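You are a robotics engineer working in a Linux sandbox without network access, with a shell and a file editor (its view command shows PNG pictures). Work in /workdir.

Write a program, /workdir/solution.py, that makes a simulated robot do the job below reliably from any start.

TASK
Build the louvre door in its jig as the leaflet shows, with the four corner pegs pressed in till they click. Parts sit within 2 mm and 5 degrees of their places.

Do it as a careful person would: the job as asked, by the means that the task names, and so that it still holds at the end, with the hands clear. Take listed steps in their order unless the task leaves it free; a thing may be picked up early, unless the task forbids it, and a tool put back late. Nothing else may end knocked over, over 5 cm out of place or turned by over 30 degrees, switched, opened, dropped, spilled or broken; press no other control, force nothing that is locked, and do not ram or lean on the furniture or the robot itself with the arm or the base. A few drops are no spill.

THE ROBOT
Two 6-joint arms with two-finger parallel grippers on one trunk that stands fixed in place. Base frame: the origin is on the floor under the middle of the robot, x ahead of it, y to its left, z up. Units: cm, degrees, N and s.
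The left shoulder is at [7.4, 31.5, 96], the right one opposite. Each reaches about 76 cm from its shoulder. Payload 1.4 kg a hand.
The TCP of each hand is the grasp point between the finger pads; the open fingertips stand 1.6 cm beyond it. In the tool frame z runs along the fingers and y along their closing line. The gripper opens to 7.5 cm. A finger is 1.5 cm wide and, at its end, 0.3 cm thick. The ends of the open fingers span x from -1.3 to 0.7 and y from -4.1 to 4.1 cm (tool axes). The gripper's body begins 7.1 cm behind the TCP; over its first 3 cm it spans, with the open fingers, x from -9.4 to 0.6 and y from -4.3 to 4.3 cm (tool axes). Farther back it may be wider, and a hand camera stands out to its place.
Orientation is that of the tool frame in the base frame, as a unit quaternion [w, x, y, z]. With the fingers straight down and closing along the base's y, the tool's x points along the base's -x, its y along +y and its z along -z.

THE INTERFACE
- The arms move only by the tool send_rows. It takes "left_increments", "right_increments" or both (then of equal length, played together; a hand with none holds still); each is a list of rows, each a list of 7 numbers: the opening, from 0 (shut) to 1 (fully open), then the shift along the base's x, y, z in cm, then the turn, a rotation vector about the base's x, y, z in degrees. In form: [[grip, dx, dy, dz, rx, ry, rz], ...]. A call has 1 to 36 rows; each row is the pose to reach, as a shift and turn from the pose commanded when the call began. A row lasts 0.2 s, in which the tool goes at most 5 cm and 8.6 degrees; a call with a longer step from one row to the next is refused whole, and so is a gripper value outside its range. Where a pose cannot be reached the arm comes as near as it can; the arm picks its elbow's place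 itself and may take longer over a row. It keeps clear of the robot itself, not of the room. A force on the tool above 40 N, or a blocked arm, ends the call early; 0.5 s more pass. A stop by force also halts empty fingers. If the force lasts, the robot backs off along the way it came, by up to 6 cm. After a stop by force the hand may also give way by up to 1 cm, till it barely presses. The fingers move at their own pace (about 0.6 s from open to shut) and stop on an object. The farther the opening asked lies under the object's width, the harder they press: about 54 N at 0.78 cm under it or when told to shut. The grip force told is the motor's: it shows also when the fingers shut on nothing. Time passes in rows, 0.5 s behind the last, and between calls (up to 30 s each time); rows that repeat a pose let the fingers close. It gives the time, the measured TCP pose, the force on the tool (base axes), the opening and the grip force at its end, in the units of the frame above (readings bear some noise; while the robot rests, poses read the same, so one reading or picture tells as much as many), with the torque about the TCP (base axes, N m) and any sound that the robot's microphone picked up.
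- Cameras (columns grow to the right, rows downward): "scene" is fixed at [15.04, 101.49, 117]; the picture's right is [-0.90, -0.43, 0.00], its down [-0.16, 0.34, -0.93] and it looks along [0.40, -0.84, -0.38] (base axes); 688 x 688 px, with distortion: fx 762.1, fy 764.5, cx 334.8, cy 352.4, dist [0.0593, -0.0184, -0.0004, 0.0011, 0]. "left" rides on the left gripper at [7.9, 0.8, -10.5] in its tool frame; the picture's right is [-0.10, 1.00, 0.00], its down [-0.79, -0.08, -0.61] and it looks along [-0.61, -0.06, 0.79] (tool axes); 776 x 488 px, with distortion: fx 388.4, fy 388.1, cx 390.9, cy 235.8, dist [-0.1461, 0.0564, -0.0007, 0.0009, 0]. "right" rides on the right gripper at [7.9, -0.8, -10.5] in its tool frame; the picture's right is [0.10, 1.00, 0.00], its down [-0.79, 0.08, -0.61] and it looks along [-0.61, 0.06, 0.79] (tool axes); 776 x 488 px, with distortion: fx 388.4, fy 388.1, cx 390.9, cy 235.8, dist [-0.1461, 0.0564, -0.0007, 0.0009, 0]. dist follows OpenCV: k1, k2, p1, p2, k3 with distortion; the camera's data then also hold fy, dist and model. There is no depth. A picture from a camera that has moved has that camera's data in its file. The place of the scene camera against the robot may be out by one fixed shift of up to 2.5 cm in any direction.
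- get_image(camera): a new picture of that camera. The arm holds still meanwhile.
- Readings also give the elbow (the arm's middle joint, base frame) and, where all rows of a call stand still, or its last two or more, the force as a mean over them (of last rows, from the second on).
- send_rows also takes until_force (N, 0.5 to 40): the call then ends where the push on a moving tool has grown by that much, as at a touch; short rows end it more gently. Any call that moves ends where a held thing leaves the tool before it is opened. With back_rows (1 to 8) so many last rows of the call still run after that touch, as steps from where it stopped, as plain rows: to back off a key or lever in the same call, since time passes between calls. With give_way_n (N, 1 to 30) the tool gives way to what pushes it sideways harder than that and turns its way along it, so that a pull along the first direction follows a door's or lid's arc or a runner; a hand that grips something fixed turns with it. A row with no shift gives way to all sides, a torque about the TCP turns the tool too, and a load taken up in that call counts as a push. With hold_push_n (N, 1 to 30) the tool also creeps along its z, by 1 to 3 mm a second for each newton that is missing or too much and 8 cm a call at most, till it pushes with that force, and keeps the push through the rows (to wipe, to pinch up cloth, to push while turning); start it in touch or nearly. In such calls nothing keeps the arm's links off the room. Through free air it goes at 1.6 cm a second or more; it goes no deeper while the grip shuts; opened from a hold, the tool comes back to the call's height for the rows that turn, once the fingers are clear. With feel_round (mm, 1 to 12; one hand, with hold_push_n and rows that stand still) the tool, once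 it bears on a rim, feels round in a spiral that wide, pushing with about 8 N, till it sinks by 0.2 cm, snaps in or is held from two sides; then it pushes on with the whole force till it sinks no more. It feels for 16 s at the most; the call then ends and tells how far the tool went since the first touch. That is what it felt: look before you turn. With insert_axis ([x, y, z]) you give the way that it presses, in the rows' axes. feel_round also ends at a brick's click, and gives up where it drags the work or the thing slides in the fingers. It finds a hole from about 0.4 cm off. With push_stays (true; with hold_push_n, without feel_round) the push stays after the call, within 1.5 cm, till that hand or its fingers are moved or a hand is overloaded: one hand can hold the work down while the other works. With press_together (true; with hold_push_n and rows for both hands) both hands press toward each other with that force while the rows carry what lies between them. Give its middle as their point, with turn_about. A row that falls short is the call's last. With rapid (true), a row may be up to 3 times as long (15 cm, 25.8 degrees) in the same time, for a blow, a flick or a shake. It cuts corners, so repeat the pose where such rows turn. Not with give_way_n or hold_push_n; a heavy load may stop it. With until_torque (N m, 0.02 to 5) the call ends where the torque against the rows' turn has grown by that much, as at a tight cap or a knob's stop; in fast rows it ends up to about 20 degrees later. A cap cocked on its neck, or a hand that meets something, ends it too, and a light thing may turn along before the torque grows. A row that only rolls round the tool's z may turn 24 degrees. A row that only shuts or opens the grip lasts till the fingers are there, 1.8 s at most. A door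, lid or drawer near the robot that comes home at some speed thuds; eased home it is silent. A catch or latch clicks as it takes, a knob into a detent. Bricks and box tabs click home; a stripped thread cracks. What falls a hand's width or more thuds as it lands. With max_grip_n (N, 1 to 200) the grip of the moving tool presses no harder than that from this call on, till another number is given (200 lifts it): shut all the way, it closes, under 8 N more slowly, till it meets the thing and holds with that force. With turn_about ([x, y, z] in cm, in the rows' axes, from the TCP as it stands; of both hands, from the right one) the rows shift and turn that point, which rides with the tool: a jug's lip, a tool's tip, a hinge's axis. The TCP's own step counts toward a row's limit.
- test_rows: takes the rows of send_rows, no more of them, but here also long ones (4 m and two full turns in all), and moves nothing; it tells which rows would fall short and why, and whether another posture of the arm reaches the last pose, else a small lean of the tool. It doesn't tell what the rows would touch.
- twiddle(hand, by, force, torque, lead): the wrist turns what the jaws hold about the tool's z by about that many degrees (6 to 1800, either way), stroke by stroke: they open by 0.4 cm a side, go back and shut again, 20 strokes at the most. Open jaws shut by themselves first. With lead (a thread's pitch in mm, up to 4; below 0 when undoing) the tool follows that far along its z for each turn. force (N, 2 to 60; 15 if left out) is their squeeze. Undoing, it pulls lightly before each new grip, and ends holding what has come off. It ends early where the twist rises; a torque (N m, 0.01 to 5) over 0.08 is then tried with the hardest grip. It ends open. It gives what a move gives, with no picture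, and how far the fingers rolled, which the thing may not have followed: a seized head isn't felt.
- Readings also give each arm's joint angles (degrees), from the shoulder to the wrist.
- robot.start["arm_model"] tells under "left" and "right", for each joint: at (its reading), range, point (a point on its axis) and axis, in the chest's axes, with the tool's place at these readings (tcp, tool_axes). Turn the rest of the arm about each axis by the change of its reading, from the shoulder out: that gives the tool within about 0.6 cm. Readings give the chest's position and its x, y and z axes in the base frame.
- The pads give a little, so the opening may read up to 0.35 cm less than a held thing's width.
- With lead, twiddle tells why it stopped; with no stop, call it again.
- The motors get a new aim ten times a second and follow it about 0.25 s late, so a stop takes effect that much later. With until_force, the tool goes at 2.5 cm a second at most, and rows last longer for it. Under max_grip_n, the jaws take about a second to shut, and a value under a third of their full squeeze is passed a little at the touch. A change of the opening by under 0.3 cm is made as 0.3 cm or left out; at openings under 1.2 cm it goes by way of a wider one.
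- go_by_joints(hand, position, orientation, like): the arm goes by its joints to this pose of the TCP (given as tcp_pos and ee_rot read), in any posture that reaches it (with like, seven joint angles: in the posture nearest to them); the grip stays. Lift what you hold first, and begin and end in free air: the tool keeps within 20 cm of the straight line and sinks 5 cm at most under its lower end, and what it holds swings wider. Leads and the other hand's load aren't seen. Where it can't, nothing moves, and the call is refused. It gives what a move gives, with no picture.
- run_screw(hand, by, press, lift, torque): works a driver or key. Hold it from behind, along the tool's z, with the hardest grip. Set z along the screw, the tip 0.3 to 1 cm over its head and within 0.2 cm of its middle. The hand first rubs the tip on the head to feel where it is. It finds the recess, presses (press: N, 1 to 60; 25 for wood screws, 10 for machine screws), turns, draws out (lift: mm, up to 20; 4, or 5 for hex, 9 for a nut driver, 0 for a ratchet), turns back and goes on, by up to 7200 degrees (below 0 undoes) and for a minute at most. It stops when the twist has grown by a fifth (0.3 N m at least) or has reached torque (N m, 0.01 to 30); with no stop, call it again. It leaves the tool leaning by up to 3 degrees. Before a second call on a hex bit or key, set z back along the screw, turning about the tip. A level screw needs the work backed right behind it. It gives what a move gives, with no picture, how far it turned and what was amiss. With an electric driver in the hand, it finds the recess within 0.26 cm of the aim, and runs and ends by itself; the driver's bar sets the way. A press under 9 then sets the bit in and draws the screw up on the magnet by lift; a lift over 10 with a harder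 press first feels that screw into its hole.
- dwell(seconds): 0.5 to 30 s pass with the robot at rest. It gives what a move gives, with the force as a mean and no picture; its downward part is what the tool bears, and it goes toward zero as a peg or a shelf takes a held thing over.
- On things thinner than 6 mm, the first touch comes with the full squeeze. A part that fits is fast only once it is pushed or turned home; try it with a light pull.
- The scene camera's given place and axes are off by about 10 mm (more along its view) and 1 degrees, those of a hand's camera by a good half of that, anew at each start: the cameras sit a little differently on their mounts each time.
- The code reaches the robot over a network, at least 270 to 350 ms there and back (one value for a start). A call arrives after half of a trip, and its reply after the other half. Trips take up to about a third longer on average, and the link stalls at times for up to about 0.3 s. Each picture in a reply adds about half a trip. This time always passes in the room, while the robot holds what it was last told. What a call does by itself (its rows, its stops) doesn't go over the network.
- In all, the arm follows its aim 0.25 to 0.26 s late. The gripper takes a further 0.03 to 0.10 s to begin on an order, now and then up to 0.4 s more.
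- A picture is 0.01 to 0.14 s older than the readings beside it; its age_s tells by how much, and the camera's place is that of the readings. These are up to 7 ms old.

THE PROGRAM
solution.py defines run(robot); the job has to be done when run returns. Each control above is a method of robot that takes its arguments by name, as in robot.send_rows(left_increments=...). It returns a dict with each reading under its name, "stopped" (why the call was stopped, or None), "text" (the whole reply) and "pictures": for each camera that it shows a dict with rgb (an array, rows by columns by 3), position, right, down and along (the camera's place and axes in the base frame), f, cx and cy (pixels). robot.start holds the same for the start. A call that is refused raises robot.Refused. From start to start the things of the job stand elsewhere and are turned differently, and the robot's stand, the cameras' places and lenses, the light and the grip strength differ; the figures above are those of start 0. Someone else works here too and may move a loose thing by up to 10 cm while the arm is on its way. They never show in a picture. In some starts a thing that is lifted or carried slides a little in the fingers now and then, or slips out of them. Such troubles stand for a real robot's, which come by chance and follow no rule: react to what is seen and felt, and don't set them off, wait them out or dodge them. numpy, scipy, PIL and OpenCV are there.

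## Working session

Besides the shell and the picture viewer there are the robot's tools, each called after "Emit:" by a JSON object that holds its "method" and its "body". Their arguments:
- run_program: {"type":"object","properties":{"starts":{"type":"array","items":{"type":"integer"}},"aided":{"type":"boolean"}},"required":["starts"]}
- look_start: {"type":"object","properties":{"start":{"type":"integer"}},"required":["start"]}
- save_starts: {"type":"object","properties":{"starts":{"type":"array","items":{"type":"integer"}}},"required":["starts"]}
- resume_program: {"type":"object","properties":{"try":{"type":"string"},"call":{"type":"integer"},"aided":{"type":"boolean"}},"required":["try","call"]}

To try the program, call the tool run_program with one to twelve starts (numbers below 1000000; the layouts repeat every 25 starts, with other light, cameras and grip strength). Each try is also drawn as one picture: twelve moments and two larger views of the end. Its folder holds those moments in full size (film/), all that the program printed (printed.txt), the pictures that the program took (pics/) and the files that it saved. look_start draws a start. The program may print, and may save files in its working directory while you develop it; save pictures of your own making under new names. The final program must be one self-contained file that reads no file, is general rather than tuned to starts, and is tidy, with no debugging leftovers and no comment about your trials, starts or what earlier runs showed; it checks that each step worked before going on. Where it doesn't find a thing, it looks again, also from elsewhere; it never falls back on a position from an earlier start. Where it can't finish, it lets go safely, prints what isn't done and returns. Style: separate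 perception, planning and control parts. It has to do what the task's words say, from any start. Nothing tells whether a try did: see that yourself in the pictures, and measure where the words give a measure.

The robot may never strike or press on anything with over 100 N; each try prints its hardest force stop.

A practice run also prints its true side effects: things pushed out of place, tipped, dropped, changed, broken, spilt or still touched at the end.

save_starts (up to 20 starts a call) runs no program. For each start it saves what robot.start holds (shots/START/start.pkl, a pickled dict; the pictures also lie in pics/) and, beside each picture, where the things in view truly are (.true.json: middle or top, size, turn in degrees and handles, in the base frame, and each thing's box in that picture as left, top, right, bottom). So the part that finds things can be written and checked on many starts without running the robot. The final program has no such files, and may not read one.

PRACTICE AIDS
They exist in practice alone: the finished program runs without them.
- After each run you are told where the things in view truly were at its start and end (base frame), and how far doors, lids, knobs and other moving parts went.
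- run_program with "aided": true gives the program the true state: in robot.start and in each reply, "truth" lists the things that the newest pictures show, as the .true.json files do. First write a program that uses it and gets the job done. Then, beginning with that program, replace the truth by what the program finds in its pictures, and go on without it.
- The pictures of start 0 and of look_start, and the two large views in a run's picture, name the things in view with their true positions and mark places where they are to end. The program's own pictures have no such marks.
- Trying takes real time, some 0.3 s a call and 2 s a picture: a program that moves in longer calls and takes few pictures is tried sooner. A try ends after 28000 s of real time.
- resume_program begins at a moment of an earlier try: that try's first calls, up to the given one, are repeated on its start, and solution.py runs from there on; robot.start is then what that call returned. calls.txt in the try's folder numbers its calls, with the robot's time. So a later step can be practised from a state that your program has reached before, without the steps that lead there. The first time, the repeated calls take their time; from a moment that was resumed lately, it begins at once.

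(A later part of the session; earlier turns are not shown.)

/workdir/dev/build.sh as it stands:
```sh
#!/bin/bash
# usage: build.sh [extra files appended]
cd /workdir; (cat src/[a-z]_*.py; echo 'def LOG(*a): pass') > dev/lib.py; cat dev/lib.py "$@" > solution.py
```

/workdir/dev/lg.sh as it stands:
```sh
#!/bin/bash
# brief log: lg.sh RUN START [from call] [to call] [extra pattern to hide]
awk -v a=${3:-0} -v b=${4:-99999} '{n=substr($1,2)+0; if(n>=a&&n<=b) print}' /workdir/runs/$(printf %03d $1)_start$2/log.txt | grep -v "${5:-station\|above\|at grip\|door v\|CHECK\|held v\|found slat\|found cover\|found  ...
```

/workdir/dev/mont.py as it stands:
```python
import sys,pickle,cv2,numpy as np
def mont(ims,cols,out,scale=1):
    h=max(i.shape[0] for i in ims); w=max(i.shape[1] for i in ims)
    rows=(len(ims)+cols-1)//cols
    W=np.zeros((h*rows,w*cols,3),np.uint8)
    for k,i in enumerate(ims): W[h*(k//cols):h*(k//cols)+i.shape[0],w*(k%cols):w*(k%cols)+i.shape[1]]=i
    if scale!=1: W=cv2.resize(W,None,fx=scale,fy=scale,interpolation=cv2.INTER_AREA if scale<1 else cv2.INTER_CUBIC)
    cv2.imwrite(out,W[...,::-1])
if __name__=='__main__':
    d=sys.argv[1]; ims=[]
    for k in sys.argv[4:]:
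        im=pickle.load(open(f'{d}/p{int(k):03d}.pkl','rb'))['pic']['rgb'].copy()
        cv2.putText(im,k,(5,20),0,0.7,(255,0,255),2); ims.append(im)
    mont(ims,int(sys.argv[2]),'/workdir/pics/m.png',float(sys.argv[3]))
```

```bash
cd /workdir && cat src/h_control.py src/i_scout.py
```

```text
# ======================================================================================
# Control: one arm with its gripper and camera
# ======================================================================================

FULL_OPENING, NARROW = 7.5, 1.3
JOINT_LAG = np.array([0.1, 0.33, 0.15, 0.2, 0.2, 0.1])


class Arm:
    """Moves are given as true poses of the tool; the calibration turns them into what the motors read."""

    def __init__(self, robot, hand, calibration):
        self.robot, self.hand, self.calibration = robot, hand, calibration
        self.note(robot.start)
        self.aim, self.lead, self.opening = self.reading, np.zeros(6), self.width
        self.given_mount = inverse(self.reading) @ picture_pose(robot.start["pictures"][hand])
        self.mount = self.given_mount

    def note(self, reply):
        w, x, y, z = reply[f"{self.hand}_ee_rot"]
        self.reading = pose(reply[f"{self.hand}_tcp_pos"], Rotation.from_quat([x, y, z, w]).as_matrix())
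        self.width, self.force, self.reply = reply[f"{self.hand}_gripper_width"], reply[f"{self.hand}_contact_force"], reply

    @property
    def tool(self):
        return self.calibration.truly(self.hand, self.reading)

    def as_read(self, tool):
        return self.calibration.as_read(self.hand, tool)

    def reaches(self, tool, room=2.0):
        return joint_room(backward(self.hand, self.as_read(tool))) > room

    def rows(self, readings):
        """Rows for as many of these poses as one call takes; each joint is led by what friction holds it back."""
        def led(reading):
            joints = backward(self.hand, reading)
            return forward(self.hand, joints + self.lead) @ inverse(forward(self.hand, joints)) @ reading

        start, rows = led(self.aim), []
        for reading in readings[:36]:
            if np.linalg.norm(rotvec(reading[:3, :3] @ start[:3, :3].T)) > 125:
                break
            change = backward(self.hand, reading) - backward(self.hand, self.aim)
            self.aim, self.lead = reading, np.clip(self.lead + 2 * change, -JOINT_LAG, JOINT_LAG)
            at = led(reading)
            rows.append(np.r_[self.opening / FULL_OPENING, at[:3, 3] - start[:3, 3], rotvec(at[:3, :3] @ start[:3, :3].T)])
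        return np.round(rows, 4).tolist()

    def play(self, readings, **options):
        """Send these poses as rows; tells whether they all ran."""
        while readings:
            rows = self.rows(readings)
            reply = self.robot.send_rows(**{f"{self.hand}_increments": rows}, **options)
            self.note(reply)
            if reply["stopped"] or any("out of reach" in key for key in reply):
                self.aim, self.lead = self.reading, np.zeros(6)
                return False
            readings = readings[len(rows):]
        return True

    def trace(self, tools, step=2.0, **options):
        """Go through these poses in straight lines."""
        return self.play(self.bridge(map(self.as_read, tools), step), **options)

    def move(self, tool, step=2.0, **options):
        return self.trace([tool], step, **options)

    def miss(self, tool, points):
        return np.linalg.norm(apply(self.tool, points) - apply(tool, points), axis=1).max()

    def settle(self, tool, points=((0, 0, FINGER_TIP),), tolerance=0.12, tries=4):
        """In free air: correct the aim until these points of the tool are where they should be."""
        for _ in range(tries):
            if self.miss(tool, points) < tolerance:
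                break
            self.aim = between(self.aim, self.reading, 0.65)
            self.move(tool)

    def push(self, tool, force):
        """Aim so far beyond this pose that the fingertips, held there, push with this force."""
        reading = self.as_read(tool)
        joints = backward(self.hand, reading)
        aim = forward(self.hand, joints + give(self.hand, joints, force)) @ inverse(forward(self.hand, joints)) @ reading
        return self.play(self.bridge([aim], 0.6))

    def haul(self, end):
        """Drag what the fingers hold to this pose, with as much force as that takes."""
        start = wanted = self.tool
        way, force = (end - start)[:3, 3], np.zeros(3)
        length = np.linalg.norm(way)
        for _ in range(int(length) + 14):
            gone = (self.tool - start)[:3, 3] @ way / length
            force += 1.8 * (wanted - self.tool)[:3, 3]
            LOG("   haul", round(gone, 1), force, (wanted - self.tool)[:3, 3], self.force)  # dev
            wanted = between(start, end, min(1, (gone + 1.2) / length))
            if gone > length - 0.25 or np.linalg.norm(force) > 30 or not self.push(wanted, force):
                break
        self.move(self.tool, step=1.0)

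    def press(self, tool):
        """Bear down from this pose ever harder, following what gives way; tells whether it clicked."""
        wanted, force = tool, 0.0
        for _ in range(24):
            force = max(0.0, force + 6 * min(0.55, self.tool[2, 3] - wanted[2, 3]))
            wanted = shift(z=self.tool[2, 3] - 0.55 - tool[2, 3]) @ tool
            moved = self.push(wanted, -force * UP)
            LOG("   press", round(force, 1), apply(self.tool, (0, 0, 1.6)) - apply(tool, (0, 0, 1.6)), self.force)  # dev
            if "snap" in self.reply.get("heard", ""):
                return True
            if not moved or force > 42 or self.force[2] > 32 or np.linalg.norm((self.tool - tool)[:2] @ FINGERTIPS[:, 3]) > 0.8:
                break
        return False

    def grip(self, opening, **options):
        self.opening = opening
        self.play([self.aim], **options)

    def travel(self, tool, obstacles, load, opening):
        """Go to a pose by the shortest way that is free, carrying these points or else with this opening."""
        widest = max(self.width, opening)

        def gap(reading):
            return clearance(self.calibration.truly(self.hand, reading), widest, obstacles, load)

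        end = self.as_read(tool)
        needed, tried = min(1.2, gap(self.aim) - 0.1, gap(end) - 0.1), []
        for path in routes(self.hand, self.aim, end):
            tried.append((min(map(gap, path)), path))
            if tried[-1][0] > needed:
                break
        least, path = max(tried, key=lambda entry: entry[0])
        if least < min(needed, 0):
            raise Trouble("no free way for the arm")
        self.opening = opening if load is None else self.opening
        if not self.play(self.bridge(path + [end])):
            if load is not None or "left the tool" not in str(self.reply["stopped"]):
                raise Trouble("the arm was stopped on its way")
            self.travel(tool, obstacles, load, opening)

    def bridge(self, path, step=4.3):
        """The same path with rows put in where a step is too long."""
        rows = [self.aim]
        for reading in path:
            move = to_twist(inverse(rows[-1]) @ reading)
            count = int(max(np.linalg.norm(move[:3]) / step, np.linalg.norm(move[3:]) / min(6.8, 3 * step))) + 1
            rows += [between(rows[-1], reading, row / count) for row in range(1, count + 1)]
        return rows[1:]

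    def look(self):
        picture = self.robot.get_image(camera=self.hand)["pictures"][self.hand]
        self.reading = picture_pose(picture) @ inverse(self.given_mount)
        return View(picture, self.tool, self.mount, self.width, self.hand, self.reading)

    def find_camera(self, pictures):
        """Find where the camera truly sits from the fingers in these pictures, each given with its opening."""
        prior = carry_spread(spread(0.3, 0.3, 0.8, 0.35, 0.35, 0.35), self.given_mount)
        place, cov = np.eye(4), prior
        for picture, opening in pictures:
            fit = locate(View(picture, np.eye(4), self.given_mount), finger_shape(self.hand, opening), place, cov, searches=4)
            if fit.share > 0.6:
                place, cov = fit.pose, fit.cov
        self.mount = inverse(place) @ self.given_mount
        return cov is not prior


# ======================================================================================
# Control: both arms, and looking round with them
# ======================================================================================

class Rig:
    """The two arms over the bench; only one of them works at a time."""

    def __init__(self, robot):
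        self.scene = Scene(Calibration())
        self.arms = {hand: Arm(robot, hand, self.scene.calibration) for hand in HANDS}
        self.busy = set(HANDS)

    def carried(self, hand):
        load = self.scene.load
        return load.points if load and load.hand == hand else None

    def go(self, hand, tool, opening=NARROW):
        """Bring a hand to this pose, with the other one out of the way."""
        self.park(OTHER[hand])
        self.busy.add(hand)
        self.arms[hand].travel(tool, self.scene.obstacles(), self.carried(hand), opening)
        return self.arms[hand]

    def park(self, hand):
        if hand in self.busy:
            tool = shift(26, 48 * SIDE[hand], 96) @ pointing(20 * SIDE[hand], 10)
            self.arms[hand].travel(tool, self.scene.obstacles(), self.carried(hand), NARROW)
            self.busy.remove(hand)

    def look_at(self, hand, target, distance, yaw, pitch=0.0, roll=0.0):
        obstacles = self.scene.obstacles()
        for tool in viewpoints(target, distance, yaw, pitch, roll):
            if tool[2, 3] > 81 and joint_room(backward(hand, tool)) > 0 and self.arms[hand].reaches(tool) \
                    and clearance(tool, NARROW, obstacles, self.carried(hand)) > 2.5:
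                return self.go(hand, tool).look()
        raise Trouble("no place to look from")


# How each kind of part is laid out for the job: the kinds that look alike, their rolls, the heights of their tops.
LAID_OUT = {
    "right": [((RAIL, LEFT_STILE, RIGHT_STILE), (0,), (77.7, 76.8)), ((TRAY,), (0,), (75.9,))],
    "left": [((STRIP,), (0, 180, 40, -40), (76.9, 76, 75)), ((SLAT,), (0,), (77.7,))],
}
# Where to look for them: the place from the jig, the distance, yaw and pitch.
STATIONS = {
    "right": ((-15, -22, 34, 0), (0, -22, 34, 0), (14, -22, 34, 0, 10), (14, -45, 34, 0, 10),
              (0, -45, 34, 0), (-15, -45, 34, 0), (0, -36, 32, 80), (0, -22, 28, 80, 10)),
    "left": ((-10, 32, 34, 0), (6, 32, 34, 0), (0, 44, 32, -80), (0, 25, 30, -80)),
}


PEG_STATIONS = ((-15, -27, 26, 0), (-4, -27, 26, 0), (7, -27, 26, 0), (17, -27, 26, 0, 10), (17, -48, 26, 0, 10),
                (7, -48, 26, 0), (-4, -48, 26, 0), (-15, -48, 26, 0), (-14, -40, 26, 80), (-14, -24, 26, 80))


class Scout:
    """Finds things by looking round with the hands' cameras."""

    def __init__(self, rig):
        self.rig, self.scene = rig, rig.scene
        self.first_jig = None

    def calibrate(self):
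        """Find the cameras on the hands, the jig, and the errors of both arms."""
        for hand, arm in self.rig.arms.items():
            wide = (arm.robot.start["pictures"][hand], arm.width)
            self.rig.park(hand)
            arm.find_camera([wide, (arm.look().picture, arm.width)])
        self.find_jig()
        self.scene.keep_off_leaflet()
        for hand in ("right", "left"):
            side = SIDE[hand]
            for x, y, distance, yaw, pitch, roll in ((-4, 0, 30, -25, 10, 0), (-5, 4, 27, -90, 10, -20), (4, 4, 25, -85, 20, 30),
                                                     (-3, 0, 26, 10, 30, 0), (-8, 6, 24, 40, -5, 0)):
                target = self.scene.jig[:3, 3] + (x, y * side, 0)
                view = self.rig.look_at(hand, target, distance, yaw * side, pitch, roll * side)
                jig = self.scene.sight_jig(view)
                if jig is None:
                    self.find_jig(hand)
                else:
                    self.scene.weigh_corners(view, jig)
        if self.scene.red_at_foot < 0:
            self.scene.calibration.state[-1] += 180
        self.first_jig = self.scene.jig

    def find_jig(self, hand=None):
        """Look for the jig from high up: with this hand where it last was, then all over the bench's middle."""
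        places = [(hand, *self.scene.jig[:2, 3] - (3, 0))] if hand else []
        for by, x, y in places + [("right", 44, 2), ("left", 40, 10), ("right", 32, -10), ("left", 52, 20), ("right", 52, -15)]:
            view = self.rig.look_at(by, (x, y, JIG_FLOOR), 36, -25 * SIDE[by], 5)
            if self.scene.find_jig(view, [self.scene.jig] if hand else []) is not None:
                return
        raise Trouble("the jig was not found")

    def pictures(self, hand, stations):
        views = []
        for x, y, *how in stations:
            with contextlib.suppress(Trouble):
                views.append(self.rig.look_at(hand, (max(x, 26 if abs(how[1]) < 45 else 20), y, 76), *how))
        return views

    def survey(self, hand):
        """Note the parts that lie on this hand's side of the jig."""
        x0, y0 = self.first_jig[:2, 3]
        views = self.pictures(hand, [(x0 + x, y0 + y, *how) for x, y, *how in STATIONS[hand]])
        for kinds, rolls, heights in LAID_OUT[hand]:
            self.scene.discover(views, kinds, rolls, heights)

    def survey_pegs(self):
        """Pegs are small and have the bench's colour: look from low down, and closely at whatever may be one."""
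        x0, y0 = self.first_jig[:2, 3]
        views = self.pictures("right", [(x0 + x, y0 + y, *how) for x, y, *how in PEG_STATIONS])
        checked, missing = [], self.scene.missing(PEG)
        for guess in self.scene.likely(views, (PEG,), (0,), (75.4,), True):
            if guess.looks and guess.merit > -8 and len(checked) < missing + 3 and not any(map(guess.overlaps, checked)):
                part = Part(PEG, guess.pose, spread(0.3, 0.3, 0.4, 0.01, 9, 6))
                close = self.pictures("right", [(*guess.pose[:2, 3], 19, yaw, -5) for yaw in (-15, 60)])
                self.scene.follow(part, close, self.scene.obstacles())
                LOG("   peg?", guess.pose[:3, 3], round(guess.share, 2), guess.looks, round(guess.merit), "->", part.pose[:3, 3], round(part.share, 2), part.looks, [v.number for v in close])  # dev
                checked.append(part)
        for part in sorted(checked, key=lambda part: -part.merit)[:missing]:
            if part.share > PEG.least_share:
                self.scene.add(part)

    def survey_anew(self, kind):
        """Forget where the loose parts of this kind were seen, and look for them again."""
        self.scene.parts = [part for part in self.scene.parts if part.kind is not kind]
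        if kind is PEG:
            self.survey_pegs()
        else:
            self.survey("left" if kind in (SLAT, STRIP) else "right")

    def search(self, kind, near):
        """Look for a part of this kind round the place where it last was; it may lie in any way, on anything."""
        x, y = near[:2]
        hand = HANDS[int(y < 0)]
        for stations in (((0, 0, 30, 0), (0, 0, 28, -70 * SIDE[hand], 10), (0, 0, 24, -30 * SIDE[hand], 15)),
                         ((-9, 9, 30, 0), (9, 9, 30, 0), (9, -9, 30, 0), (-9, -9, 30, 0), (0, 0, 36, 20 * SIDE[hand]))):
            views = self.pictures(hand, [(x + dx, y + dy, *how) for dx, dy, *how in stations])
            if self.scene.discover_stray(views, kind):
                return
```

```bash
cd /workdir && cat src/j_handler.py src/k_job.py dev/hooks.py dev/x8.py
```

```text
# ======================================================================================
# Control: taking, laying down, inserting and pressing parts, and shifting the jig
# ======================================================================================

HOVER = 4.5


class Lost(Trouble):
    """A part is not where it should be."""

    def __init__(self, kind, near):
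        super().__init__(f"a {kind.name} was lost")
        self.kind, self.near = kind, near


class Handler:
    def __init__(self, rig, scout):
        self.rig, self.scout, self.scene = rig, scout, rig.scene

    def pick(self, plan):
        """Take the part and lift it; from then on plan.held is its pose in the tool frame."""
        scene, part, kind = self.scene, plan.part, plan.part.kind
        arm = self.rig.go(plan.hand, shift(z=HOVER) @ part.pose @ inverse(plan.held), plan.opening)
        view = arm.look()
        fit = scene.follow(part, [view], scene.obstacles(part))
        scene.parts.remove(part)
        LOG(f"    part v{view.number}", fit and (fit.count, round(fit.share, 2), to_twist(inverse(part.pose) @ fit.pose)))  # dev
        if fit is None or fit.share < kind.least_share:
            raise Lost(kind, part.pose[:3, 3])
        part.pose, tool = fit.pose, fit.pose @ inverse(plan.held)
        above = shift(z=kind.grip_depth + 0.5) @ tool
        arm.move(above)
        arm.settle(above, tolerance=0.18)
        if kind is PEG:
            arm.move(shift(z=-0.45) @ tool, step=0.5)
        else:
            arm.move(tool, step=0.8)
            arm.settle(tool, tolerance=0.2, tries=2)
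        LOG("    at grip", to_twist(inverse(tool) @ arm.tool))  # dev
        plan.held = centred(kind, inverse(arm.tool) @ fit.pose)
        if plan.roll and kind is SLAT:
            arm.grip(0, max_grip_n=4)
            LOG(f"    light width {arm.width:.2f}")  # dev
            arm.move(shift(z=1.6) @ tool, step=0.4)
        arm.grip(0, max_grip_n=200)
        if abs(arm.width - plan.width + 0.12) > 0.3:
            LOG(f"    width {arm.width:.2f}")  # dev
            arm.grip(max(plan.opening, arm.width + 0.6))
            arm.move(shift(z=HOVER) @ tool)
            raise Lost(kind, part.pose[:3, 3])
        scene.load = plan
        arm.move(shift(z=HOVER) @ tool, step=1.2)
        self.check_load()

    def check_load(self):
        load = self.scene.load
        arm = self.rig.arms[load.hand]
        if arm.width < load.width - 0.4:
            self.scene.load = None
            raise Lost(load.part.kind, (arm.tool @ load.held)[:3, 3])

    def carry(self, tool):
        """Bring the held part to this pose of the tool, and see how it sits in the fingers; gives a picture from there."""
        scene, load = self.scene, self.scene.load
        arm = self.rig.go(load.hand, shift(0.5, 0.5, 0.7) @ tool)
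        before = arm.look()
        arm.move(tool)
        view = arm.look()
        self.check_load()
        load.has_slid |= scene.sight_load(view.in_common(before))
        return view

    def sight_target(self, tool, sure):
        """Look at the held part and at the door from this pose; gives the picture and the jig's pose as it shows it."""
        view = self.carry(tool)
        jig = self.scene.sight_jig(view, 0.5 if sure else 0.7)
        if jig is None:
            self.scout.find_jig(view.hand)
            raise Trouble("the jig had to be found anew")
        return view, jig

    def release(self, away):
        """Ease off, open and draw back this way."""
        load, self.scene.load = self.scene.load, None
        arm = self.rig.arms[load.hand]
        tool = arm.tool
        arm.move(tool)
        arm.grip(load.width + (0.6 if load.part.kind is SLAT else 1.2))
        arm.move(shift(*away * HOVER) @ tool, step=1.0)
        return arm.look()

    def lay_down(self, place):
        """Put the held part down with this pose, and see how it has come to lie."""
        load, kind = self.scene.load, self.scene.load.part.kind
        arm = self.rig.go(load.hand, shift(z=HOVER / 2) @ place @ inverse(load.held))
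        arm.settle(shift(z=HOVER / 2) @ place @ inverse(load.held))
        arm.move(shift(z=-0.35) @ place @ inverse(load.held), step=0.7)
        self.check_load()
        view = self.release(UP)
        part = Part(kind, place, carry_spread(spread(0.4, 0.8, 0.04, 0.5, 0.5, 1 + 10 / kind.size[0]), pose(matrix=place[:3, :3].T @ level(place)[:3, :3])))
        fit = self.scene.follow(part, [view], self.scene.obstacles())
        LOG(f"    laid v{view.number}", fit and (fit.count, round(fit.share, 2), to_twist(inverse(place) @ fit.pose)))  # dev
        if fit is None:
            raise Lost(kind, place[:3, 3])
        self.scene.add(part)

    def relay(self, sure):
        """Lay the held part on the jig's panel."""
        load = self.scene.load
        _, jig = self.sight_target(shift(z=HOVER) @ self.scene.jig @ load.target @ inverse(load.held), sure)
        self.lay_down(jig @ load.target)

    def put_back(self):
        """Put the held part down where it was taken."""
        load = self.scene.load
        self.carry(shift(z=HOVER) @ load.part.pose @ inverse(load.held))
        self.lay_down(load.part.pose)

    def insert(self, sure):
        """Lead the held part into its seat and let go of it there."""
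        scene, load = self.scene, self.scene.load
        seat, kind = load.seat, load.part.kind

        def home():
            return seat.turned_like(seat.pose, load.target)

        def stations(jig):
            return jig @ seat.stations(home() @ inverse(load.held))

        def off():  # dev
            t, p = jig @ home(), arm.tool @ load.held  # dev
            s = (jig @ seat.pose)[:3, :3]  # dev
            return np.r_[s.T @ (p[:3, 3] - t[:3, 3]), s.T @ rotvec(p[:3, :3] @ t[:3, :3].T)]  # dev

        arm = self.rig.arms[load.hand]
        for _ in range(2):
            view, jig = self.sight_target(shift(z=1.0) @ stations(scene.jig)[0], sure)
            scene.sight_guides(view, jig, seat)
            above, *onward = path = stations(jig)
            if load.has_slid and (kind is SLAT or not all(map(arm.reaches, path))):
                break
            arm.move(above, step=0.8)
            arm.settle(above, apply(load.held, kind.corners), tolerance=0.15)
            LOG("   above  ", off())  # dev
            for tool in onward:
                if not arm.move(tool, step=0.4):
                    break
                LOG("   station", off())  # dev
            self.check_load()
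            if seat.height_of(inverse(jig) @ arm.tool @ load.held) < 0.42:
                seat.note(seat.pose)
                return self.release(jig[:3, :3] @ seat.way_out)
            arm.look()  # dev
            arm.move(shift(*jig[:3, :3] @ seat.way_out * 1.5) @ arm.tool, step=0.8)
            arm.move(shift(z=1.0) @ above, step=0.8)
        self.put_back()
        raise Trouble(f"the {seat.name} does not go in")

    def press(self, point):
        """Press on a point of the door with the shut fingertips; gives a picture from there and whether it clicked."""
        scene = self.scene
        hand, tool = next(press_poses(scene, point), (None, None))
        if hand is None:
            raise Trouble("the place to press on is out of reach")
        arm = self.rig.go(hand, shift(z=3) @ scene.jig @ tool, opening=0)
        jig = scene.sight_jig(arm.look())
        if jig is None:
            self.scout.find_jig(hand)
            raise Trouble("the jig had to be found anew")
        tool = jig @ tool
        arm.move(shift(z=0.7) @ tool)
        arm.settle(shift(z=0.7) @ tool)
        clicked = arm.press(tool)
        arm.move(arm.tool, step=1.0)
        arm.move(shift(z=3) @ tool, step=1.0)
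        return arm.look(), clicked

    def shift_jig(self, goal, tolerance=1.0):
        """Slide the jig on its mat, stroke by stroke."""
        scene = self.scene
        for _ in range(7):
            LOG("   jig", scene.jig[:2, 3], round(heading(scene.jig), 1), "miss", round(jig_miss(scene.jig, goal), 1))  # dev
            if jig_miss(scene.jig, goal) < tolerance:
                return
            hand, tool, opening, end = plan_haul(scene, goal, [hand for hand in HANDS if self.rig.carried(hand) is None])
            arm = self.rig.go(hand, shift(z=HOVER) @ scene.jig @ tool, opening)
            jig = scene.sight_jig(arm.look())
            if jig is not None:
                arm.move(shift(z=2) @ jig @ tool)
                arm.settle(shift(z=2) @ jig @ tool)
                arm.move(jig @ tool, step=0.8)
                arm.settle(jig @ tool, tolerance=0.2, tries=2)
                arm.grip(0, max_grip_n=200)
                held = inverse(arm.tool) @ jig
                arm.haul(end @ inverse(jig @ tool) @ arm.tool)
                scene.calibration.forget_jig(arm.tool @ held)
                arm.grip(opening)
                arm.move(shift(z=HOVER) @ arm.tool, step=1.0)
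            self.scout.find_jig(hand)


# ======================================================================================
# The job
# ======================================================================================

class Job:
    def __init__(self, robot):
        self.rig = Rig(robot)
        self.scene, self.scout = self.rig.scene, Scout(self.rig)
        self.handler = Handler(self.rig, self.scout)

    def keep_jig_in_reach(self, seat):
        goal = working_place(self.scene, self.scout.first_jig, seat)
        if jig_miss(self.scene.jig, goal) > 1.6:
            self.handler.shift_jig(goal)

    def fetch(self, seat):
        """Take up a part for this seat."""
        plan = plan_next(self.scene, seat)
        if plan is None:
            self.scout.survey_anew(seat.kind)
            plan = plan_next(self.scene, seat)
        if plan is None:
            raise Trouble(f"there is no {seat.kind.name} in reach")
        LOG("==", seat.name, plan.hand, "cost", round(plan.cost, 1), "to seat" if plan.seat else "to rest", plan.part.pose[:3, 3], "roll", plan.roll, "held", plan.held[:3, 3], plan.held[:3, 0])  # dev
        self.handler.pick(plan)

    def inspect(self, seat, view):
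        """See how the part in this seat sits; one that has gone astray counts as loose again."""
        scene, kind = self.scene, seat.kind
        for again in (False, True):
            if again:
                view = self.rig.look_at(view.hand, (scene.jig @ seat.pose)[:3, 3], 20 if kind is PEG else 26, -40 * SIDE[view.hand], 15)
            fit = scene.sight_in_seat(view, seat)
            LOG(f"  RESULT {seat.name} v{view.number}", fit and (fit.count, round(fit.share, 2), to_twist(inverse(seat.turned_like(seat.nominal, fit.pose)) @ fit.pose), round(seat.height_of(fit.pose), 2)))  # dev
            if fit is not None and seat.height_of(fit.pose) < (0.45 if kind is SLAT and not again else 0.25):
                seat.note(fit.pose)
                return
        seat.taken = None
        if fit is None:
            raise Lost(kind, (scene.jig @ seat.pose)[:3, 3])
        scene.add(Part(kind, scene.jig @ fit.pose, fit.cov))
        raise Trouble(f"the {seat.name} does not sit right")

    def advance(self, seat, sure):
        """Do the next thing that this seat needs."""
        self.keep_jig_in_reach(seat)
        if seat.taken is None:
            if self.scene.load is None:
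                self.fetch(seat)
            if self.scene.load.seat is None:
                return self.handler.relay(sure)
            self.inspect(seat, self.handler.insert(sure))
            seat.done = seat.kind is not PEG
        else:
            view, clicked = self.handler.press(seat.taken[:3, 3] + (0, 0, PegShape.HALF))
            self.inspect(seat, view)
            seat.done = clicked or seat.taken[2, 3] < 2.1

    def fill(self, seat):
        """Work on this seat till its part is home; what goes wrong is cleared up and tried anew."""
        troubles = 0
        for _ in range(14):
            try:
                try:
                    self.advance(seat, sure=troubles > 0)
                except Trouble:
                    if self.scene.load:
                        self.handler.check_load()
                    raise
            except Lost as lost:
                LOG("LOST", lost, lost.near)  # dev
                self.scout.search(lost.kind, lost.near)
            except Trouble as trouble:
                LOG("TROUBLE", trouble)  # dev
                troubles += 1
                if troubles > 4:
                    raise
            if seat.done:
                return
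        raise Trouble(f"the {seat.name} is not in")

    def build(self):
        if self.scout.first_jig is None:  # dev
            self.scout.calibrate()
            for hand in ("right", "left"):
                self.scout.survey(hand)
        for seat in self.scene.seats:
            if seat.done: continue  # dev
            checkpoint(self)  # dev
            self.fill(seat)

    def finish(self):
        for hand in HANDS:
            self.rig.park(hand)


# ---- development hooks
import pickle, time
np.set_printoptions(precision=2, suppress=True, linewidth=200)
class Counter:
    def __init__(s, robot): s._r=robot; s.n=0; s.t=0
    def __getattr__(s, k):
        f=getattr(s._r,k)
        if k in('start','Refused'): return f
        def g(**kw):
            s.n+=1; r=f(**kw); s.t=r.get('time',s.t)
            if r.get('stopped'): LOG('   STOP',s.n,r['stopped'][:150])
            for key in r:
                if 'heard' in key or 'reach' in key: LOG('   NOTE',s.n,key,r[key])
            return r
        return g
VIEWS=[0]; LOADS=[None]
_look=Arm.look
def look(self):
    v=_look(self); v.number=VIEWS[0]; VIEWS[0]+=1
    d={k:x for k,x in v.picture.items() if k!='rgb'}
    d['png']=cv2.imencode('.png',v.rgb)[1]
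    pickle.dump(dict(pic=d,tool=v.tool,mount=v.mount,opening=self.width,hand=v.hand,reading=v.reading,call=self.robot.n,load=LOADS[0] and LOADS[0].load and LOADS[0].load.held,cal=(self.calibration.state.copy(),self.calibration.cov.copy())),open(f'v{v.number:03d}.pkl','wb'))
    return v
Arm.look=look
LOGF=open('log.txt','w'); ROBOT=[None]
def LOG(*a): print(f'[{ROBOT[0].n}]',*a,file=LOGF,flush=True)
_ci=Counter.__init__
def ci(s,robot): _ci(s,robot); ROBOT[0]=s
Counter.__init__=ci
KINDS={k.name:k for k in (LEFT_STILE,RIGHT_STILE,RAIL,PEG,SLAT,STRIP,TRAY)}
class _P(pickle.Pickler):
    def persistent_id(s,o):
        if isinstance(o,Kind): return ('kind',o.name)
        if isinstance(o,Counter): return ('robot',)
        if isinstance(o,type) and o.__name__ in globals() and globals()[o.__name__] is o and o.__module__==Job.__module__: return ('cls',o.__name__)
        if isinstance(o,dict) and 'pictures' in o and 'text' in o: return ('reply',)
        if isinstance(o,list) and any(o is v for v in LEAD_IN.values()): return ('lead',[k for k,v in LEAD_IN.items() if v is o][0])
    def reducer_override(s,o):
        if type(o).__module__==Job.__module__ and not isinstance(o,type) and hasattr(o,'__dict__') and not callable(o): return (object.__new__,(type(o),),o.__dict__)
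        return NotImplemented
def checkpoint(job):
    LOADS[0]=job.scene
    _P(open(f'ck{ROBOT[0].n}.pkl','wb')).dump(job); LOG('CHECKPOINT')
def restore(robot,path):
    class U(pickle.Unpickler):
        def persistent_load(s,i): return {'kind':lambda:KINDS[i[1]],'robot':lambda:robot,'cls':lambda:globals()[i[1]],'reply':lambda:None,'lead':lambda:LEAD_IN[i[1]]}[i[0]]()
    job=U(open(path,'rb')).load(); robot.n=int(path.split('ck')[-1][:-4]); return job
def refresh(job):
    for new,old in zip(itertools.chain(*leaflet_steps()),job.scene.seats):
        old.lead_in=new.lead_in; old.nominal=new.nominal
def run(robot):
    robot=Counter(robot); job=Job(robot)
    try: job.build()
    except Trouble as t: LOG('FAILED',t); print('FAILED',t)
    checkpoint(job); job.finish()
```

```bash
cd /workdir && cat dev/t34.py dev/t44.py dev/t45.py dev/t46.py dev/ed.py dev/chk.py
```

```text
from tools import *
import lib
exec(open('/workdir/dev/hooks.py').read().split("VIEWS=[0]")[0],lib.__dict__)
src=open('/workdir/dev/hooks.py').read(); exec('KINDS='+src.split('KINDS=')[1],lib.__dict__)
class R: pass
def job_of(run,s,ck=None):
    d=f'/workdir/runs/{run:03d}_start{s}'
    if ck is None: ck=max(int(p.split('ck')[-1][:-4]) for p in glob.glob(d+'/ck*.pkl'))
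    return lib.restore(R(),f'{d}/ck{ck}.pkl')
def show(p): return p and f"{p.hand} {p.cost:.1f} {not p.seat and p.target[:2,3]} roll {p.roll} {p.held[:3,3]} {p.held[:3,0]}"
if __name__=='__main__':
  for s in (45,46,38):
    j=job_of(22,s); sc=j.scene
    for seat in sc.seats[:4]:
        if seat.taken is not None: seat.note(seat.taken)
    print(s,'jig',sc.jig[:3,3],heading(sc.jig))
    for seat in sc.steps[2]: seat.taken=None
    for p in sc.known(PEG):
        print('  peg',p.pose[:3,3],p.pose[:3,0],round(p.share,2))
        for seat in sc.steps[2]:
            print('     ',seat.name,show(plan_to_seat(sc,p,seat)),'|',show(plan_to_rest(sc,p,seat)))
from t34 import *
ims=[]
for a in sys.argv[1:]:
    r,s,k=map(int,a.split(':')); run=(r,s)
    v=load_view(run,k); w=load_view(run,k-1); u=v.in_common(w); held=v.rec['load']
    f=locate(u,SLAT.shape,v.tool@held,carry_spread(spread(.5,.04,.5,.7,7,.7),inverse(held)@shift(z=1.)))
    print(k,f.count,round(f.share,2),to_twist(inverse(held)@inverse(v.tool)@f.pose))
    g=np.sqrt(u.slope_x**2+u.slope_y**2).max(2); g=cv2.resize(np.dstack([np.clip(g*8,0,255).astype(np.uint8)]*3),None,fx=3,fy=3)
    c=(slice(0,480),slice(1000,1300))
    ims+=[draw(w,SLAT.shape,w.tool@held,None,z=3)[c],draw(v,SLAT.shape,f.pose,f,z=3)[c],g[c]]
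save('/tmp/a.png',ims,6)
from t34 import *
import re
for s in (76,88,83):
    run=(29,s); L=open(rundir(run)+'/log.txt').read().split('\n'); kind=None; out=[]
    for l in L:
        if '== ' in l: kind='slat' in l
        m=re.search(r'held v(\d+).*gain (\S+) (\[.*\])',l)
        if m and kind:
            k=int(m[1]); v=load_view(run,k); u=v.in_common(load_view(run,k-1)); held=v.rec['load']
            F=[locate(u,SLAT.shape,v.tool@held,carry_spread(c,inverse(held)@shift(z=1.)),enough=.5) for c in (spread(0.16, 0.04, 0.1, 0.5, 0.6, 0.5), spread(0.5, 0.04, 0.5, 0.7, 7, 0.7))]
            t=[to_twist(inverse(held)@inverse(v.tool)@f.pose)[[0,2,4]] for f in F]
            print(s,k,'old',m[2],np.array(m[3][1:-1].split(),float)[[0,2,4]],'| new',F[0].count,round(F[0].share,2),t[0],'gain',round(F[1].merit-F[0].merit),t[1])
from t34 import *
# run:start:view:x:y:z  -> picture with the expected place marked
ims=[]
for a in sys.argv[1:]:
    r,s,k,*p=a.split(':'); v=load_view((int(r),int(s)),int(k)); i=v.rgb.copy(); cv2.putText(i,':'.join((r,s,k)),(5,480),0,.7,(255,0,255),2)
    if p: cv2.circle(i,tuple(v.pixels(np.array(p,float)).round().astype(int)),3,(0,255,255),-1)
    ims.append(i[:, 90:690])
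save('/tmp/a.png',ims,3)
def edit(p,*pairs):
    p='/workdir/'+p; s=open(p).read()
    for a,b in pairs:
        assert s.count(a)==1,(p,a,s.count(a))
        s=s.replace(a,b)
    open(p,'w').write(s)
def block(p,start,end,new):
    """replace from the start marker up to (not including) the end marker"""
    p='/workdir/'+p; s=open(p).read(); assert s.count(start)==1,(start,s.count(start)); i=s.index(start); j=s.index(end,i+1) if end else len(s)
    open(p,'w').write(s[:i]+new+s[j:])
import ast,builtins,sys,symtable,re
src=open('/workdir/solution.py').read(); t=symtable.symtable(src,'s','exec')
top={s.get_name() for s in t.get_symbols() if s.is_assigned() or s.is_imported() or s.is_namespace()}|set(dir(builtins))
def walk(t):
    for s in t.get_symbols():
        if s.is_global() and s.is_referenced() and s.get_name() not in top: print('undefined',s.get_name(),'in',t.get_name())
    for c in t.get_children(): walk(c)
walk(t)
tree=ast.parse(src); defs={n.name for n in ast.walk(tree) if isinstance(n,(ast.FunctionDef,ast.ClassDef))}
if len(sys.argv)>1:
    for d in sorted(defs|{n for n in top if n.isupper()}):
        if len(re.findall(r'\b'+d+r'\b',src))==1 and not d.startswith('__'): print('unused',d)
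```

```bash
cd /workdir && for s in 76 79 83 88 89; do echo "--- $s"; grep -c . runs/029_start$s/log.txt; grep "==\|TROUBLE\|LOST\|FAILED\|STOP" runs/029_start$s/log.txt | sed 's/np.float64//g; s/array//g; s/  */ /g' | cut -c1-70 | tail -22; done
```

```text
--- 76
553
[779] == slat 6 left cost 0.3 to seat [40.97 41.8 76.45] roll 0 held [
[802] == slat 7 left cost 0.3 to seat [44.08 42.99 76.6 ] roll 0 held 
[830] TROUBLE the slat 7 does not go in
[830] == slat 7 left cost 0.3 to seat [43.61 42.8 76.35] roll 0 held [
[854] == slat 8 left cost 0.3 to seat [47.16 41.63 76.47] roll 0 held 
[879] TROUBLE the slat 8 does not go in
[879] == slat 8 left cost 0.3 to seat [46.71 41.45 76.42] roll 0 held 
[904] == slat 9 left cost 0.3 to seat [50.24 41.51 76.45] roll 0 held 
[928] == slat 10 left cost 0.3 to seat [53.39 41.42 76.47] roll 0 held
[951] == left cover strip left cost 2.4 to seat [39.9 53.87 76.32] rol
[974] == right cover strip left cost 6.9 to seat [46.93 61.87 76.11] r
[976] LOST a cover strip was lost [46.93 61.87 76.11]
[982] == right cover strip left cost 2.6 to seat [47.25 61.78 75.31] r
[984] LOST a cover strip was lost [47.25 61.78 75.33]
[990] == right cover strip left cost 2.9 to seat [47.16 62.14 76.09] r
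[998] LOST a cover strip was lost [47.17 62.08 75.99]
[1012] TROUBLE there is no cover strip in reach
[1020] TROUBLE there is no cover strip in reach
[1028] TROUBLE there is no cover strip in reach
[1036] TROUBLE there is no cover strip in reach
[1044] TROUBLE there is no cover strip in reach
[1044] FAILED there is no cover strip in reach
--- 79
294
[436] LOST a peg was lost [ 73.81 -24.82 75.12]
[442] == near right peg right cost 28.0 to rest [ 73.73 -24.88 75.11] 
[444] LOST a peg was lost [ 73.73 -24.88 75.11]
[450] == near right peg right cost 28.1 to rest [ 73.73 -24.88 75.12] 
[452] LOST a peg was lost [ 73.95 -24.92 74.88]
[458] == near right peg right cost 28.3 to rest [ 73.81 -24.85 75.08] 
[460] LOST a peg was lost [ 73.81 -24.85 75.08]
[466] == near right peg right cost 28.1 to rest [ 73.76 -24.85 75.1 ] 
[468] LOST a peg was lost [ 73.94 -24.89 74.9 ]
[474] == near right peg right cost 28.7 to rest [ 73.84 -24.83 75.06] 
[476] LOST a peg was lost [ 73.84 -24.83 75.06]
[482] == near right peg right cost 28.1 to rest [ 73.73 -24.86 75.11] 
[484] LOST a peg was lost [ 73.73 -24.86 75.11]
[490] == near right peg right cost 28.4 to rest [ 73.81 -24.82 75.09] 
[492] LOST a peg was lost [ 73.81 -24.82 75.09]
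[498] == near right peg right cost 28.1 to rest [ 73.77 -24.83 75.08] 
[509] LOST a peg was lost [ 73.94 -25.14 74.71]
[547] TROUBLE there is no peg in reach
[575] TROUBLE there is no peg in reach
[603] TROUBLE there is no peg in reach
[627] TROUBLE there is no peg in reach
[627] FAILED the near right peg is not in
--- 83
480
[552] == near right peg right cost 12.1 to rest [ 62.76 -14.65 74.9 ] 
[555] LOST a peg was lost [ 62.76 -14.65 74.9 ]
[561] == near right peg right cost 9.4 to rest [ 62.19 -15.51 74.9 ] r
[585] == near right peg right cost 3.7 to seat [29.64 10.91 77.34] rol
[587] LOST a peg was lost [29.64 10.91 77.34]
[594] == near right peg right cost 0.7 to seat [29.41 10.88 77.68] rol
[630] == slat 1 left cost 0.3 to seat [25.19 40.07 76.46] roll 0 held 
[653] == slat 2 left cost 0.3 to seat [28.27 40.4 76.46] roll 0 held [
[677] == slat 3 left cost 0.3 to seat [31.47 40.79 76.5 ] roll 0 held 
[700] == slat 4 left cost 0.3 to seat [34.43 41.25 76.55] roll 0 held 
[722] == slat 5 left cost 0.3 to seat [37.49 41.59 76.59] roll 0 held 
[744] == slat 6 left cost 0.3 to seat [40.64 42. 76.48] roll 0 held [-
[766] == slat 7 left cost 0.3 to seat [43.71 42.41 76.52] roll 0 held 
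[790] == slat 8 left cost 0.3 to seat [46.74 42.85 76.56] roll 0 held 
[814] == slat 9 left cost 1.8 to seat [22.13 39.71 76.51] roll 0 held 
[835] == slat 10 left cost 8.2 to seat [19.09 39.34 76.44] roll 27 hel
[845] TROUBLE the arm was stopped on its way
[846] TROUBLE the arm was stopped on its way
[847] TROUBLE the arm was stopped on its way
[848] TROUBLE the arm was stopped on its way
[849] TROUBLE the arm was stopped on its way
[849] FAILED the arm was stopped on its way
--- 88
488
[689] == slat 2 left cost 0.4 to seat [42.25 32.04 76.41] roll 0 held 
[711] == slat 3 left cost 0.4 to seat [45.33 31.99 76.42] roll 0 held 
[736] == slat 4 left cost 0.4 to seat [48.42 32.02 76.45] roll 0 held 
[762] TROUBLE the slat 4 does not go in
[762] == slat 4 left cost 0.4 to seat [48.61 31.25 76.6 ] roll 0 held 
[764] LOST a slat was lost [48.65 31.15 76.6 ]
[770] == slat 4 left cost 0.4 to seat [48.56 32.55 76.71] roll 0 held 
[809] TROUBLE the slat 4 does not go in
[809] == slat 4 left cost 0.4 to seat [48.62 32.32 76.63] roll 0 held 
[834] == slat 5 left cost 0.4 to seat [51.54 32.04 76.49] roll 0 held 
[862] TROUBLE the slat 5 does not go in
[862] == slat 5 left cost 0.4 to seat [51.94 31.27 76.51] roll 0 held 
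[885] TROUBLE the slat 5 does not go in
[885] == slat 5 left cost 0.4 to seat [51.98 31.15 76.71] roll 0 held 
[910] TROUBLE the slat 5 does not go in
[910] == slat 5 left cost 0.4 to seat [52.04 31.04 76.73] roll 0 held 
[935] TROUBLE the slat 5 does not go in
[935] == slat 5 left cost 0.4 to seat [52.17 31.13 76.74] roll 0 held 
[937] LOST a slat was lost [52.14 31.07 76.74]
[943] == slat 5 left cost 0.4 to seat [54.61 32.08 76.49] roll 0 held 
[970] TROUBLE the slat 5 does not go in
[970] FAILED the slat 5 does not go in
--- 89
251
[418] LOST a peg was lost [34.28 -3.88 77.38]
[424] == far right peg right cost 2.9 to seat [34.31 -3.82 77.44] roll
[426] LOST a peg was lost [34.31 -3.82 77.44]
[432] == far right peg right cost 2.9 to seat [34.29 -3.83 77.45] roll
[434] LOST a peg was lost [34.29 -3.83 77.45]
[440] == far right peg right cost 2.7 to seat [34.27 -3.82 77.47] roll
[442] LOST a peg was lost [34.27 -3.82 77.47]
[448] == far right peg right cost 2.9 to seat [34.29 -3.85 77.45] roll
[450] LOST a peg was lost [34.29 -3.85 77.45]
[456] == far right peg left cost 11.9 to rest [27.03 23.8 74.49] roll 
[459] LOST a peg was lost [27.03 23.8 74.49]
[465] == far right peg right cost 3.2 to seat [34.24 -3.53 77.41] roll
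[468] LOST a peg was lost [34.24 -3.53 77.41]
[474] == far right peg right cost 2.7 to seat [34.29 -3.85 77.47] roll
[476] LOST a peg was lost [34.29 -3.85 77.47]
[482] == far right peg right cost 2.9 to seat [34.3 -3.84 77.44] roll 
[484] LOST a peg was lost [34.3 -3.84 77.44]
[490] == far right peg right cost 3.1 to seat [34.29 -3.85 77.42] roll
[492] LOST a peg was lost [34.29 -3.85 77.42]
[498] == far right peg right cost 3.2 to seat [34.32 -3.82 77.42] roll
[500] LOST a peg was lost [34.32 -3.82 77.42]
[506] FAILED the far right peg is not in
```

```bash
cd /workdir && dev/build.sh && dev/lg.sh 29 88 730 770 "xxxx" | head -60; cat dev/tools.py
```

```text
[730] station [ 0.1 -0.09 2.09 0.04 0.34 -0. ]
[731] station [-0.03 0.02 1.29 0.29 -0.1 0.04]
[732] station [-0.04 -0.01 -0.36 0.06 -0.2 0.07]
[736] door v158 n=267 s=0.78 [-0. 0.02 0.01 0.16 0.01 0.02]
[736] RESULT slat 3 v158 (51, 0.72, ([-0.1 , 0.04, 0.02, -0.41, -0.13, -0.09]), (0.04))
[736] CHECKPOINT
[736] == slat 4 left cost 0.4 to seat [48.42 32.02 76.45] roll 0 held [-3. 0. 1.5] [-1. 0. -0.09]
[739] part v159 (81, 0.75, ([-0.32, -0.1 , 0.11, -0.09, 0.02, -0.03]))
[743] at grip [ 0.08 -0.04 -0.17 0.16 0.04 0.1 ]
[750] held v161 n=31 s=0.82 gain 10 [-0.64 -0. 0.42 -0.07 -5.54 0.32] SLID
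[750] door v161 n=348 s=0.81 [-0.03 0.03 -0.03 0.13 -0.14 -0.04]
[755] held v163 n=28 s=0.72 gain 0 [-0.35 0.01 0.04 0.06 0.18 0.1 ] 
[762] laid v164 (52, 0.75, ([-0.38, -0.05, 0. , -0.12, 0.45, -0.23]))
[762] found slat [48.61 31.25 76.6 ] yaw 90 tilt 0 share 0.73
[762] TROUBLE the slat 4 does not go in
[762] == slat 4 left cost 0.4 to seat [48.61 31.25 76.6 ] roll 0 held [-3. -0. 1.5] [-1. 0. -0.09]
[764] part v165 (59, 0.55, ([-0.11, -0.04, -0. , -0.02, 0.05, -0.02]))
[764] LOST a slat was lost [48.65 31.15 76.6 ]
[770] found slat [48.56 32.55 76.71] yaw 90 tilt 1 share 0.72
[770] == slat 4 left cost 0.4 to seat [48.56 32.55 76.71] roll 0 held [-3. 0. 1.5] [-1. -0. -0.09]
import sys,pickle,glob,json,time
sys.path.insert(0,'/workdir/dev')
from lib import *
import lib
from mont import mont
np.set_printoptions(precision=2,suppress=True,linewidth=200)
def q2R(q): return Rotation.from_quat([q[1],q[2],q[3],q[0]]).as_matrix()
def start(s): return pickle.load(open(f'/workdir/shots/{s}/start.pkl','rb'))
def given_mount(st,h): return inverse(pose(st[h+'_tcp_pos'],q2R(st[h+'_ee_rot'])))@picture_pose(st['pictures'][h])
def draw(v,shape,T,fit=None,z=1,im=None,others=None,gamma=1,col=(0,0,255)):
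    if im is None:
        im=v.rgb if gamma==1 else (255*(v.rgb/255.)**gamma).astype(np.uint8)
        im=cv2.resize(im,None,fx=z,fy=z,interpolation=cv2.INTER_CUBIC)
    seen,pts,px,al=visible_edges(v,shape,T,others)
    hit=dict(zip(fit.seen,fit.hits)) if fit is not None else None
    for i,p,t,fr in zip(seen,(px+.5)*z-.5,al*max(2,z),v.free[v.indices(px)]):
        if not fr: continue
        c=col if hit is None or hit.get(i,False) else (255,0,255)
        cv2.line(im,tuple(((p-t)*16).astype(int)),tuple(((p+t)*16).astype(int)),c,1,cv2.LINE_AA,4)
    return im
def fit_params(items,P,keys,reach=3,iters=6,verbose=True):
    """items: dicts with view, build(P), pose, guess, cov, others."""
    for it in range(iters):
        H=np.eye(len(keys))*2.;b=np.zeros(len(keys))
        for d in items:
            v=d['view'];S=d['build'](P)
            f=refine_pose(v,S,d['pose'],d['guess'],d['cov'],d.get('others'),(reach,)); d['pose']=T=f.pose; d['fit']=f
            seen,pts,px,al=visible_edges(v,S,T,d.get('others')); k=v.free[v.indices(px)]; seen,pts,px,al=seen[k],pts[k],px[k],al[k]
            if len(seen)<6: continue
            n,off,st=edge_peaks(v,px,al,reach); ap=np.sqrt(st)*np.exp(-.5*(off/(reach*.5))**2); j=ap.argmax(1); r=np.arange(len(j)); e=off[r,j]
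            w=(ap[r,j]>1e-3)/(1+(e/(reach/3))**2)**2
            eye=(inverse(T)@v.camera)[:3,3]
            Jp=np.stack([((v.pixels(apply(T@from_twist(s),pts))-px)*n).sum(1) for s in np.eye(6)*.01],1)/.01
            Jm=np.stack([((v.pixels(apply(T,d['build']({**P,k:P[k]+.01}).edges(eye)[0][seen]))-px)*n).sum(1) for k in keys],1)/.01
            K0=np.linalg.inv(d['cov']); A=Jp.T@(Jp*w[:,None])+K0; B=Jp.T@(Jm*w[:,None]); K=np.linalg.solve(A,B)
            H+=Jm.T@(Jm*w[:,None])-B.T@K; b+=Jm.T@(w*e)-K.T@(Jp.T@(w*e)-K0@to_twist(inverse(d['guess'])@T))
        for k,x in zip(keys,np.linalg.solve(H,b)): P[k]+=float(x)
    if verbose: print({k:round(P[k],3) for k in keys},'share',np.mean([d['fit'].share for d in items]).round(2))

def fit_groups(groups,P,keys,reach=3,iters=6,prior=2.):
    """groups: dicts with pose, guess, cov, looks=[(view, build, others)]"""
    n=len(keys)
    for it in range(iters):
        H=np.eye(n)*prior;b=np.zeros(n);back=[];res=[]
        for g in groups:
            T=g['pose'];K0=np.linalg.inv(g['cov']);A=K0.copy();B=np.zeros((6,n));a=-K0@to_twist(inverse(g['guess'])@T)
            for v,build,others in g['looks']:
                S=build(P); seen,pts,px,al=visible_edges(v,S,T,others); k=v.free[v.indices(px)]; seen,pts,px,al=seen[k],pts[k],px[k],al[k]
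                if len(seen)<6: continue
                nn,off,st=edge_peaks(v,px,al,reach); ap=np.sqrt(st)*np.exp(-.5*(off/(reach*.5))**2); j=ap.argmax(1); r=np.arange(len(j)); e=off[r,j]
                ok=ap[r,j]>1e-3; w=ok/(1+(e/(reach/3))**2)**2; res.append(np.where(ok,e,9))
                eye=(inverse(T)@v.camera)[:3,3]
                Jp=np.stack([((v.pixels(apply(T@from_twist(s),pts))-px)*nn).sum(1) for s in np.eye(6)*.01],1)/.01
                Jm=np.stack([((v.pixels(apply(T,build({**P,k:P[k]+.01}).edges(eye)[0][seen]))-px)*nn).sum(1) for k in keys],1)/.01 if n else np.zeros((len(e),0))
                A+=Jp.T@(Jp*w[:,None]);B+=Jp.T@(Jm*w[:,None]);a+=Jp.T@(w*e);H+=Jm.T@(Jm*w[:,None]);b+=Jm.T@(w*e)
            K=np.linalg.solve(A,B);H-=B.T@K;b-=K.T@a;back.append((np.linalg.solve(A,a),K))
        d=np.linalg.solve(H,b)
        for k,x in zip(keys,d): P[k]+=float(x)
        for g,(x,K) in zip(groups,back): g['pose']=g['pose']@from_twist(x-K@d)
    e=np.concatenate(res); sd=np.sqrt(np.diag(np.linalg.inv(H)))
    print(' '.join(f'{k}={P[k]:.3f}({s:.2f})' for k,s in zip(keys,sd)),'share',np.mean(np.abs(e)<1.3).round(2),'rms',np.sqrt(np.mean(e[np.abs(e)<1.3]**2)).round(2))
def rec(run,k): return pickle.load(open(glob.glob(f'/workdir/runs/{run:03d}_*')[0]+f'/p{k:03d}.pkl','rb'))
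def read_tool(r):
    h=r['cam']; return pose(r['read'][h+'_tcp_pos'],q2R(r['read'][h+'_ee_rot']))
def true_mount(s,h):
    st=start(s); X=given_mount(st,h); c=carry_spread(spread(.3,.3,.8,.35,.35,.35),X)
    f=locate(View(st['pictures'][h],np.eye(4),X),finger_shape(h,st[h+'_gripper_width']),np.eye(4),c,searches=4)
    return inverse(f.pose)@X
def run_views(run,s,ks):
    M={h:true_mount(s,h) for h in HANDS}; out={}
    for k in ks:
        r=rec(run,k); h=r['cam']; out[k]=View(r['pic'],picture_pose(r['pic'])@inverse(given_mount(start(s),h)),M[h],r['read'][h+'_gripper_width'])
    return out
def truth(s):
    th={}
    for c in ['scene','right','left']:
        for t in json.load(open(f'/workdir/shots/{s}/pics/000_{c}.true.json'))['things']: th[(t['name'],tuple(t['centre']))]=t
    return [t for k,t in sorted(th.items())]
def true_pose(t): return pose((*t['centre'][:2],t['foot_top_z'][0]),rot(z=t['yaw']+(90 if t['size'][1]>t['size'][0] else 0)))
def crop(v,box,z,gamma=1):
    x0,y0,x1,y1=box; return cv2.resize((255*(v.rgb[y0:y1,x0:x1]/255.)**gamma).astype(np.uint8),None,fx=z,fy=z,interpolation=cv2.INTER_CUBIC)
def rundir(run): return glob.glob(f"/workdir/runs/{run:03d}_*")[0] if isinstance(run,int) else f"/workdir/runs/{run[0]:03d}_start{run[1]}"
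def load_view(run,k):
    d=pickle.load(open(rundir(run)+f'/v{k:03d}.pkl','rb')); p=dict(d['pic']); p['rgb']=cv2.imdecode(p.pop('png'),1)
    v=View(p,d['tool'],d['mount'],d['opening'],d['hand'],d['reading']); v.rec=d; v.number=k; return v
def save(name,ims,cols=2):
    h=max(i.shape[0] for i in ims); w=max(i.shape[1] for i in ims); rows=-(-len(ims)//cols); out=np.zeros((rows*h,cols*w,3),np.uint8)
    for k,i in enumerate(ims): out[k//cols*h:k//cols*h+i.shape[0],k%cols*w:k%cols*w+i.shape[1]]=i
    cv2.imwrite(name,out[...,::-1])
```

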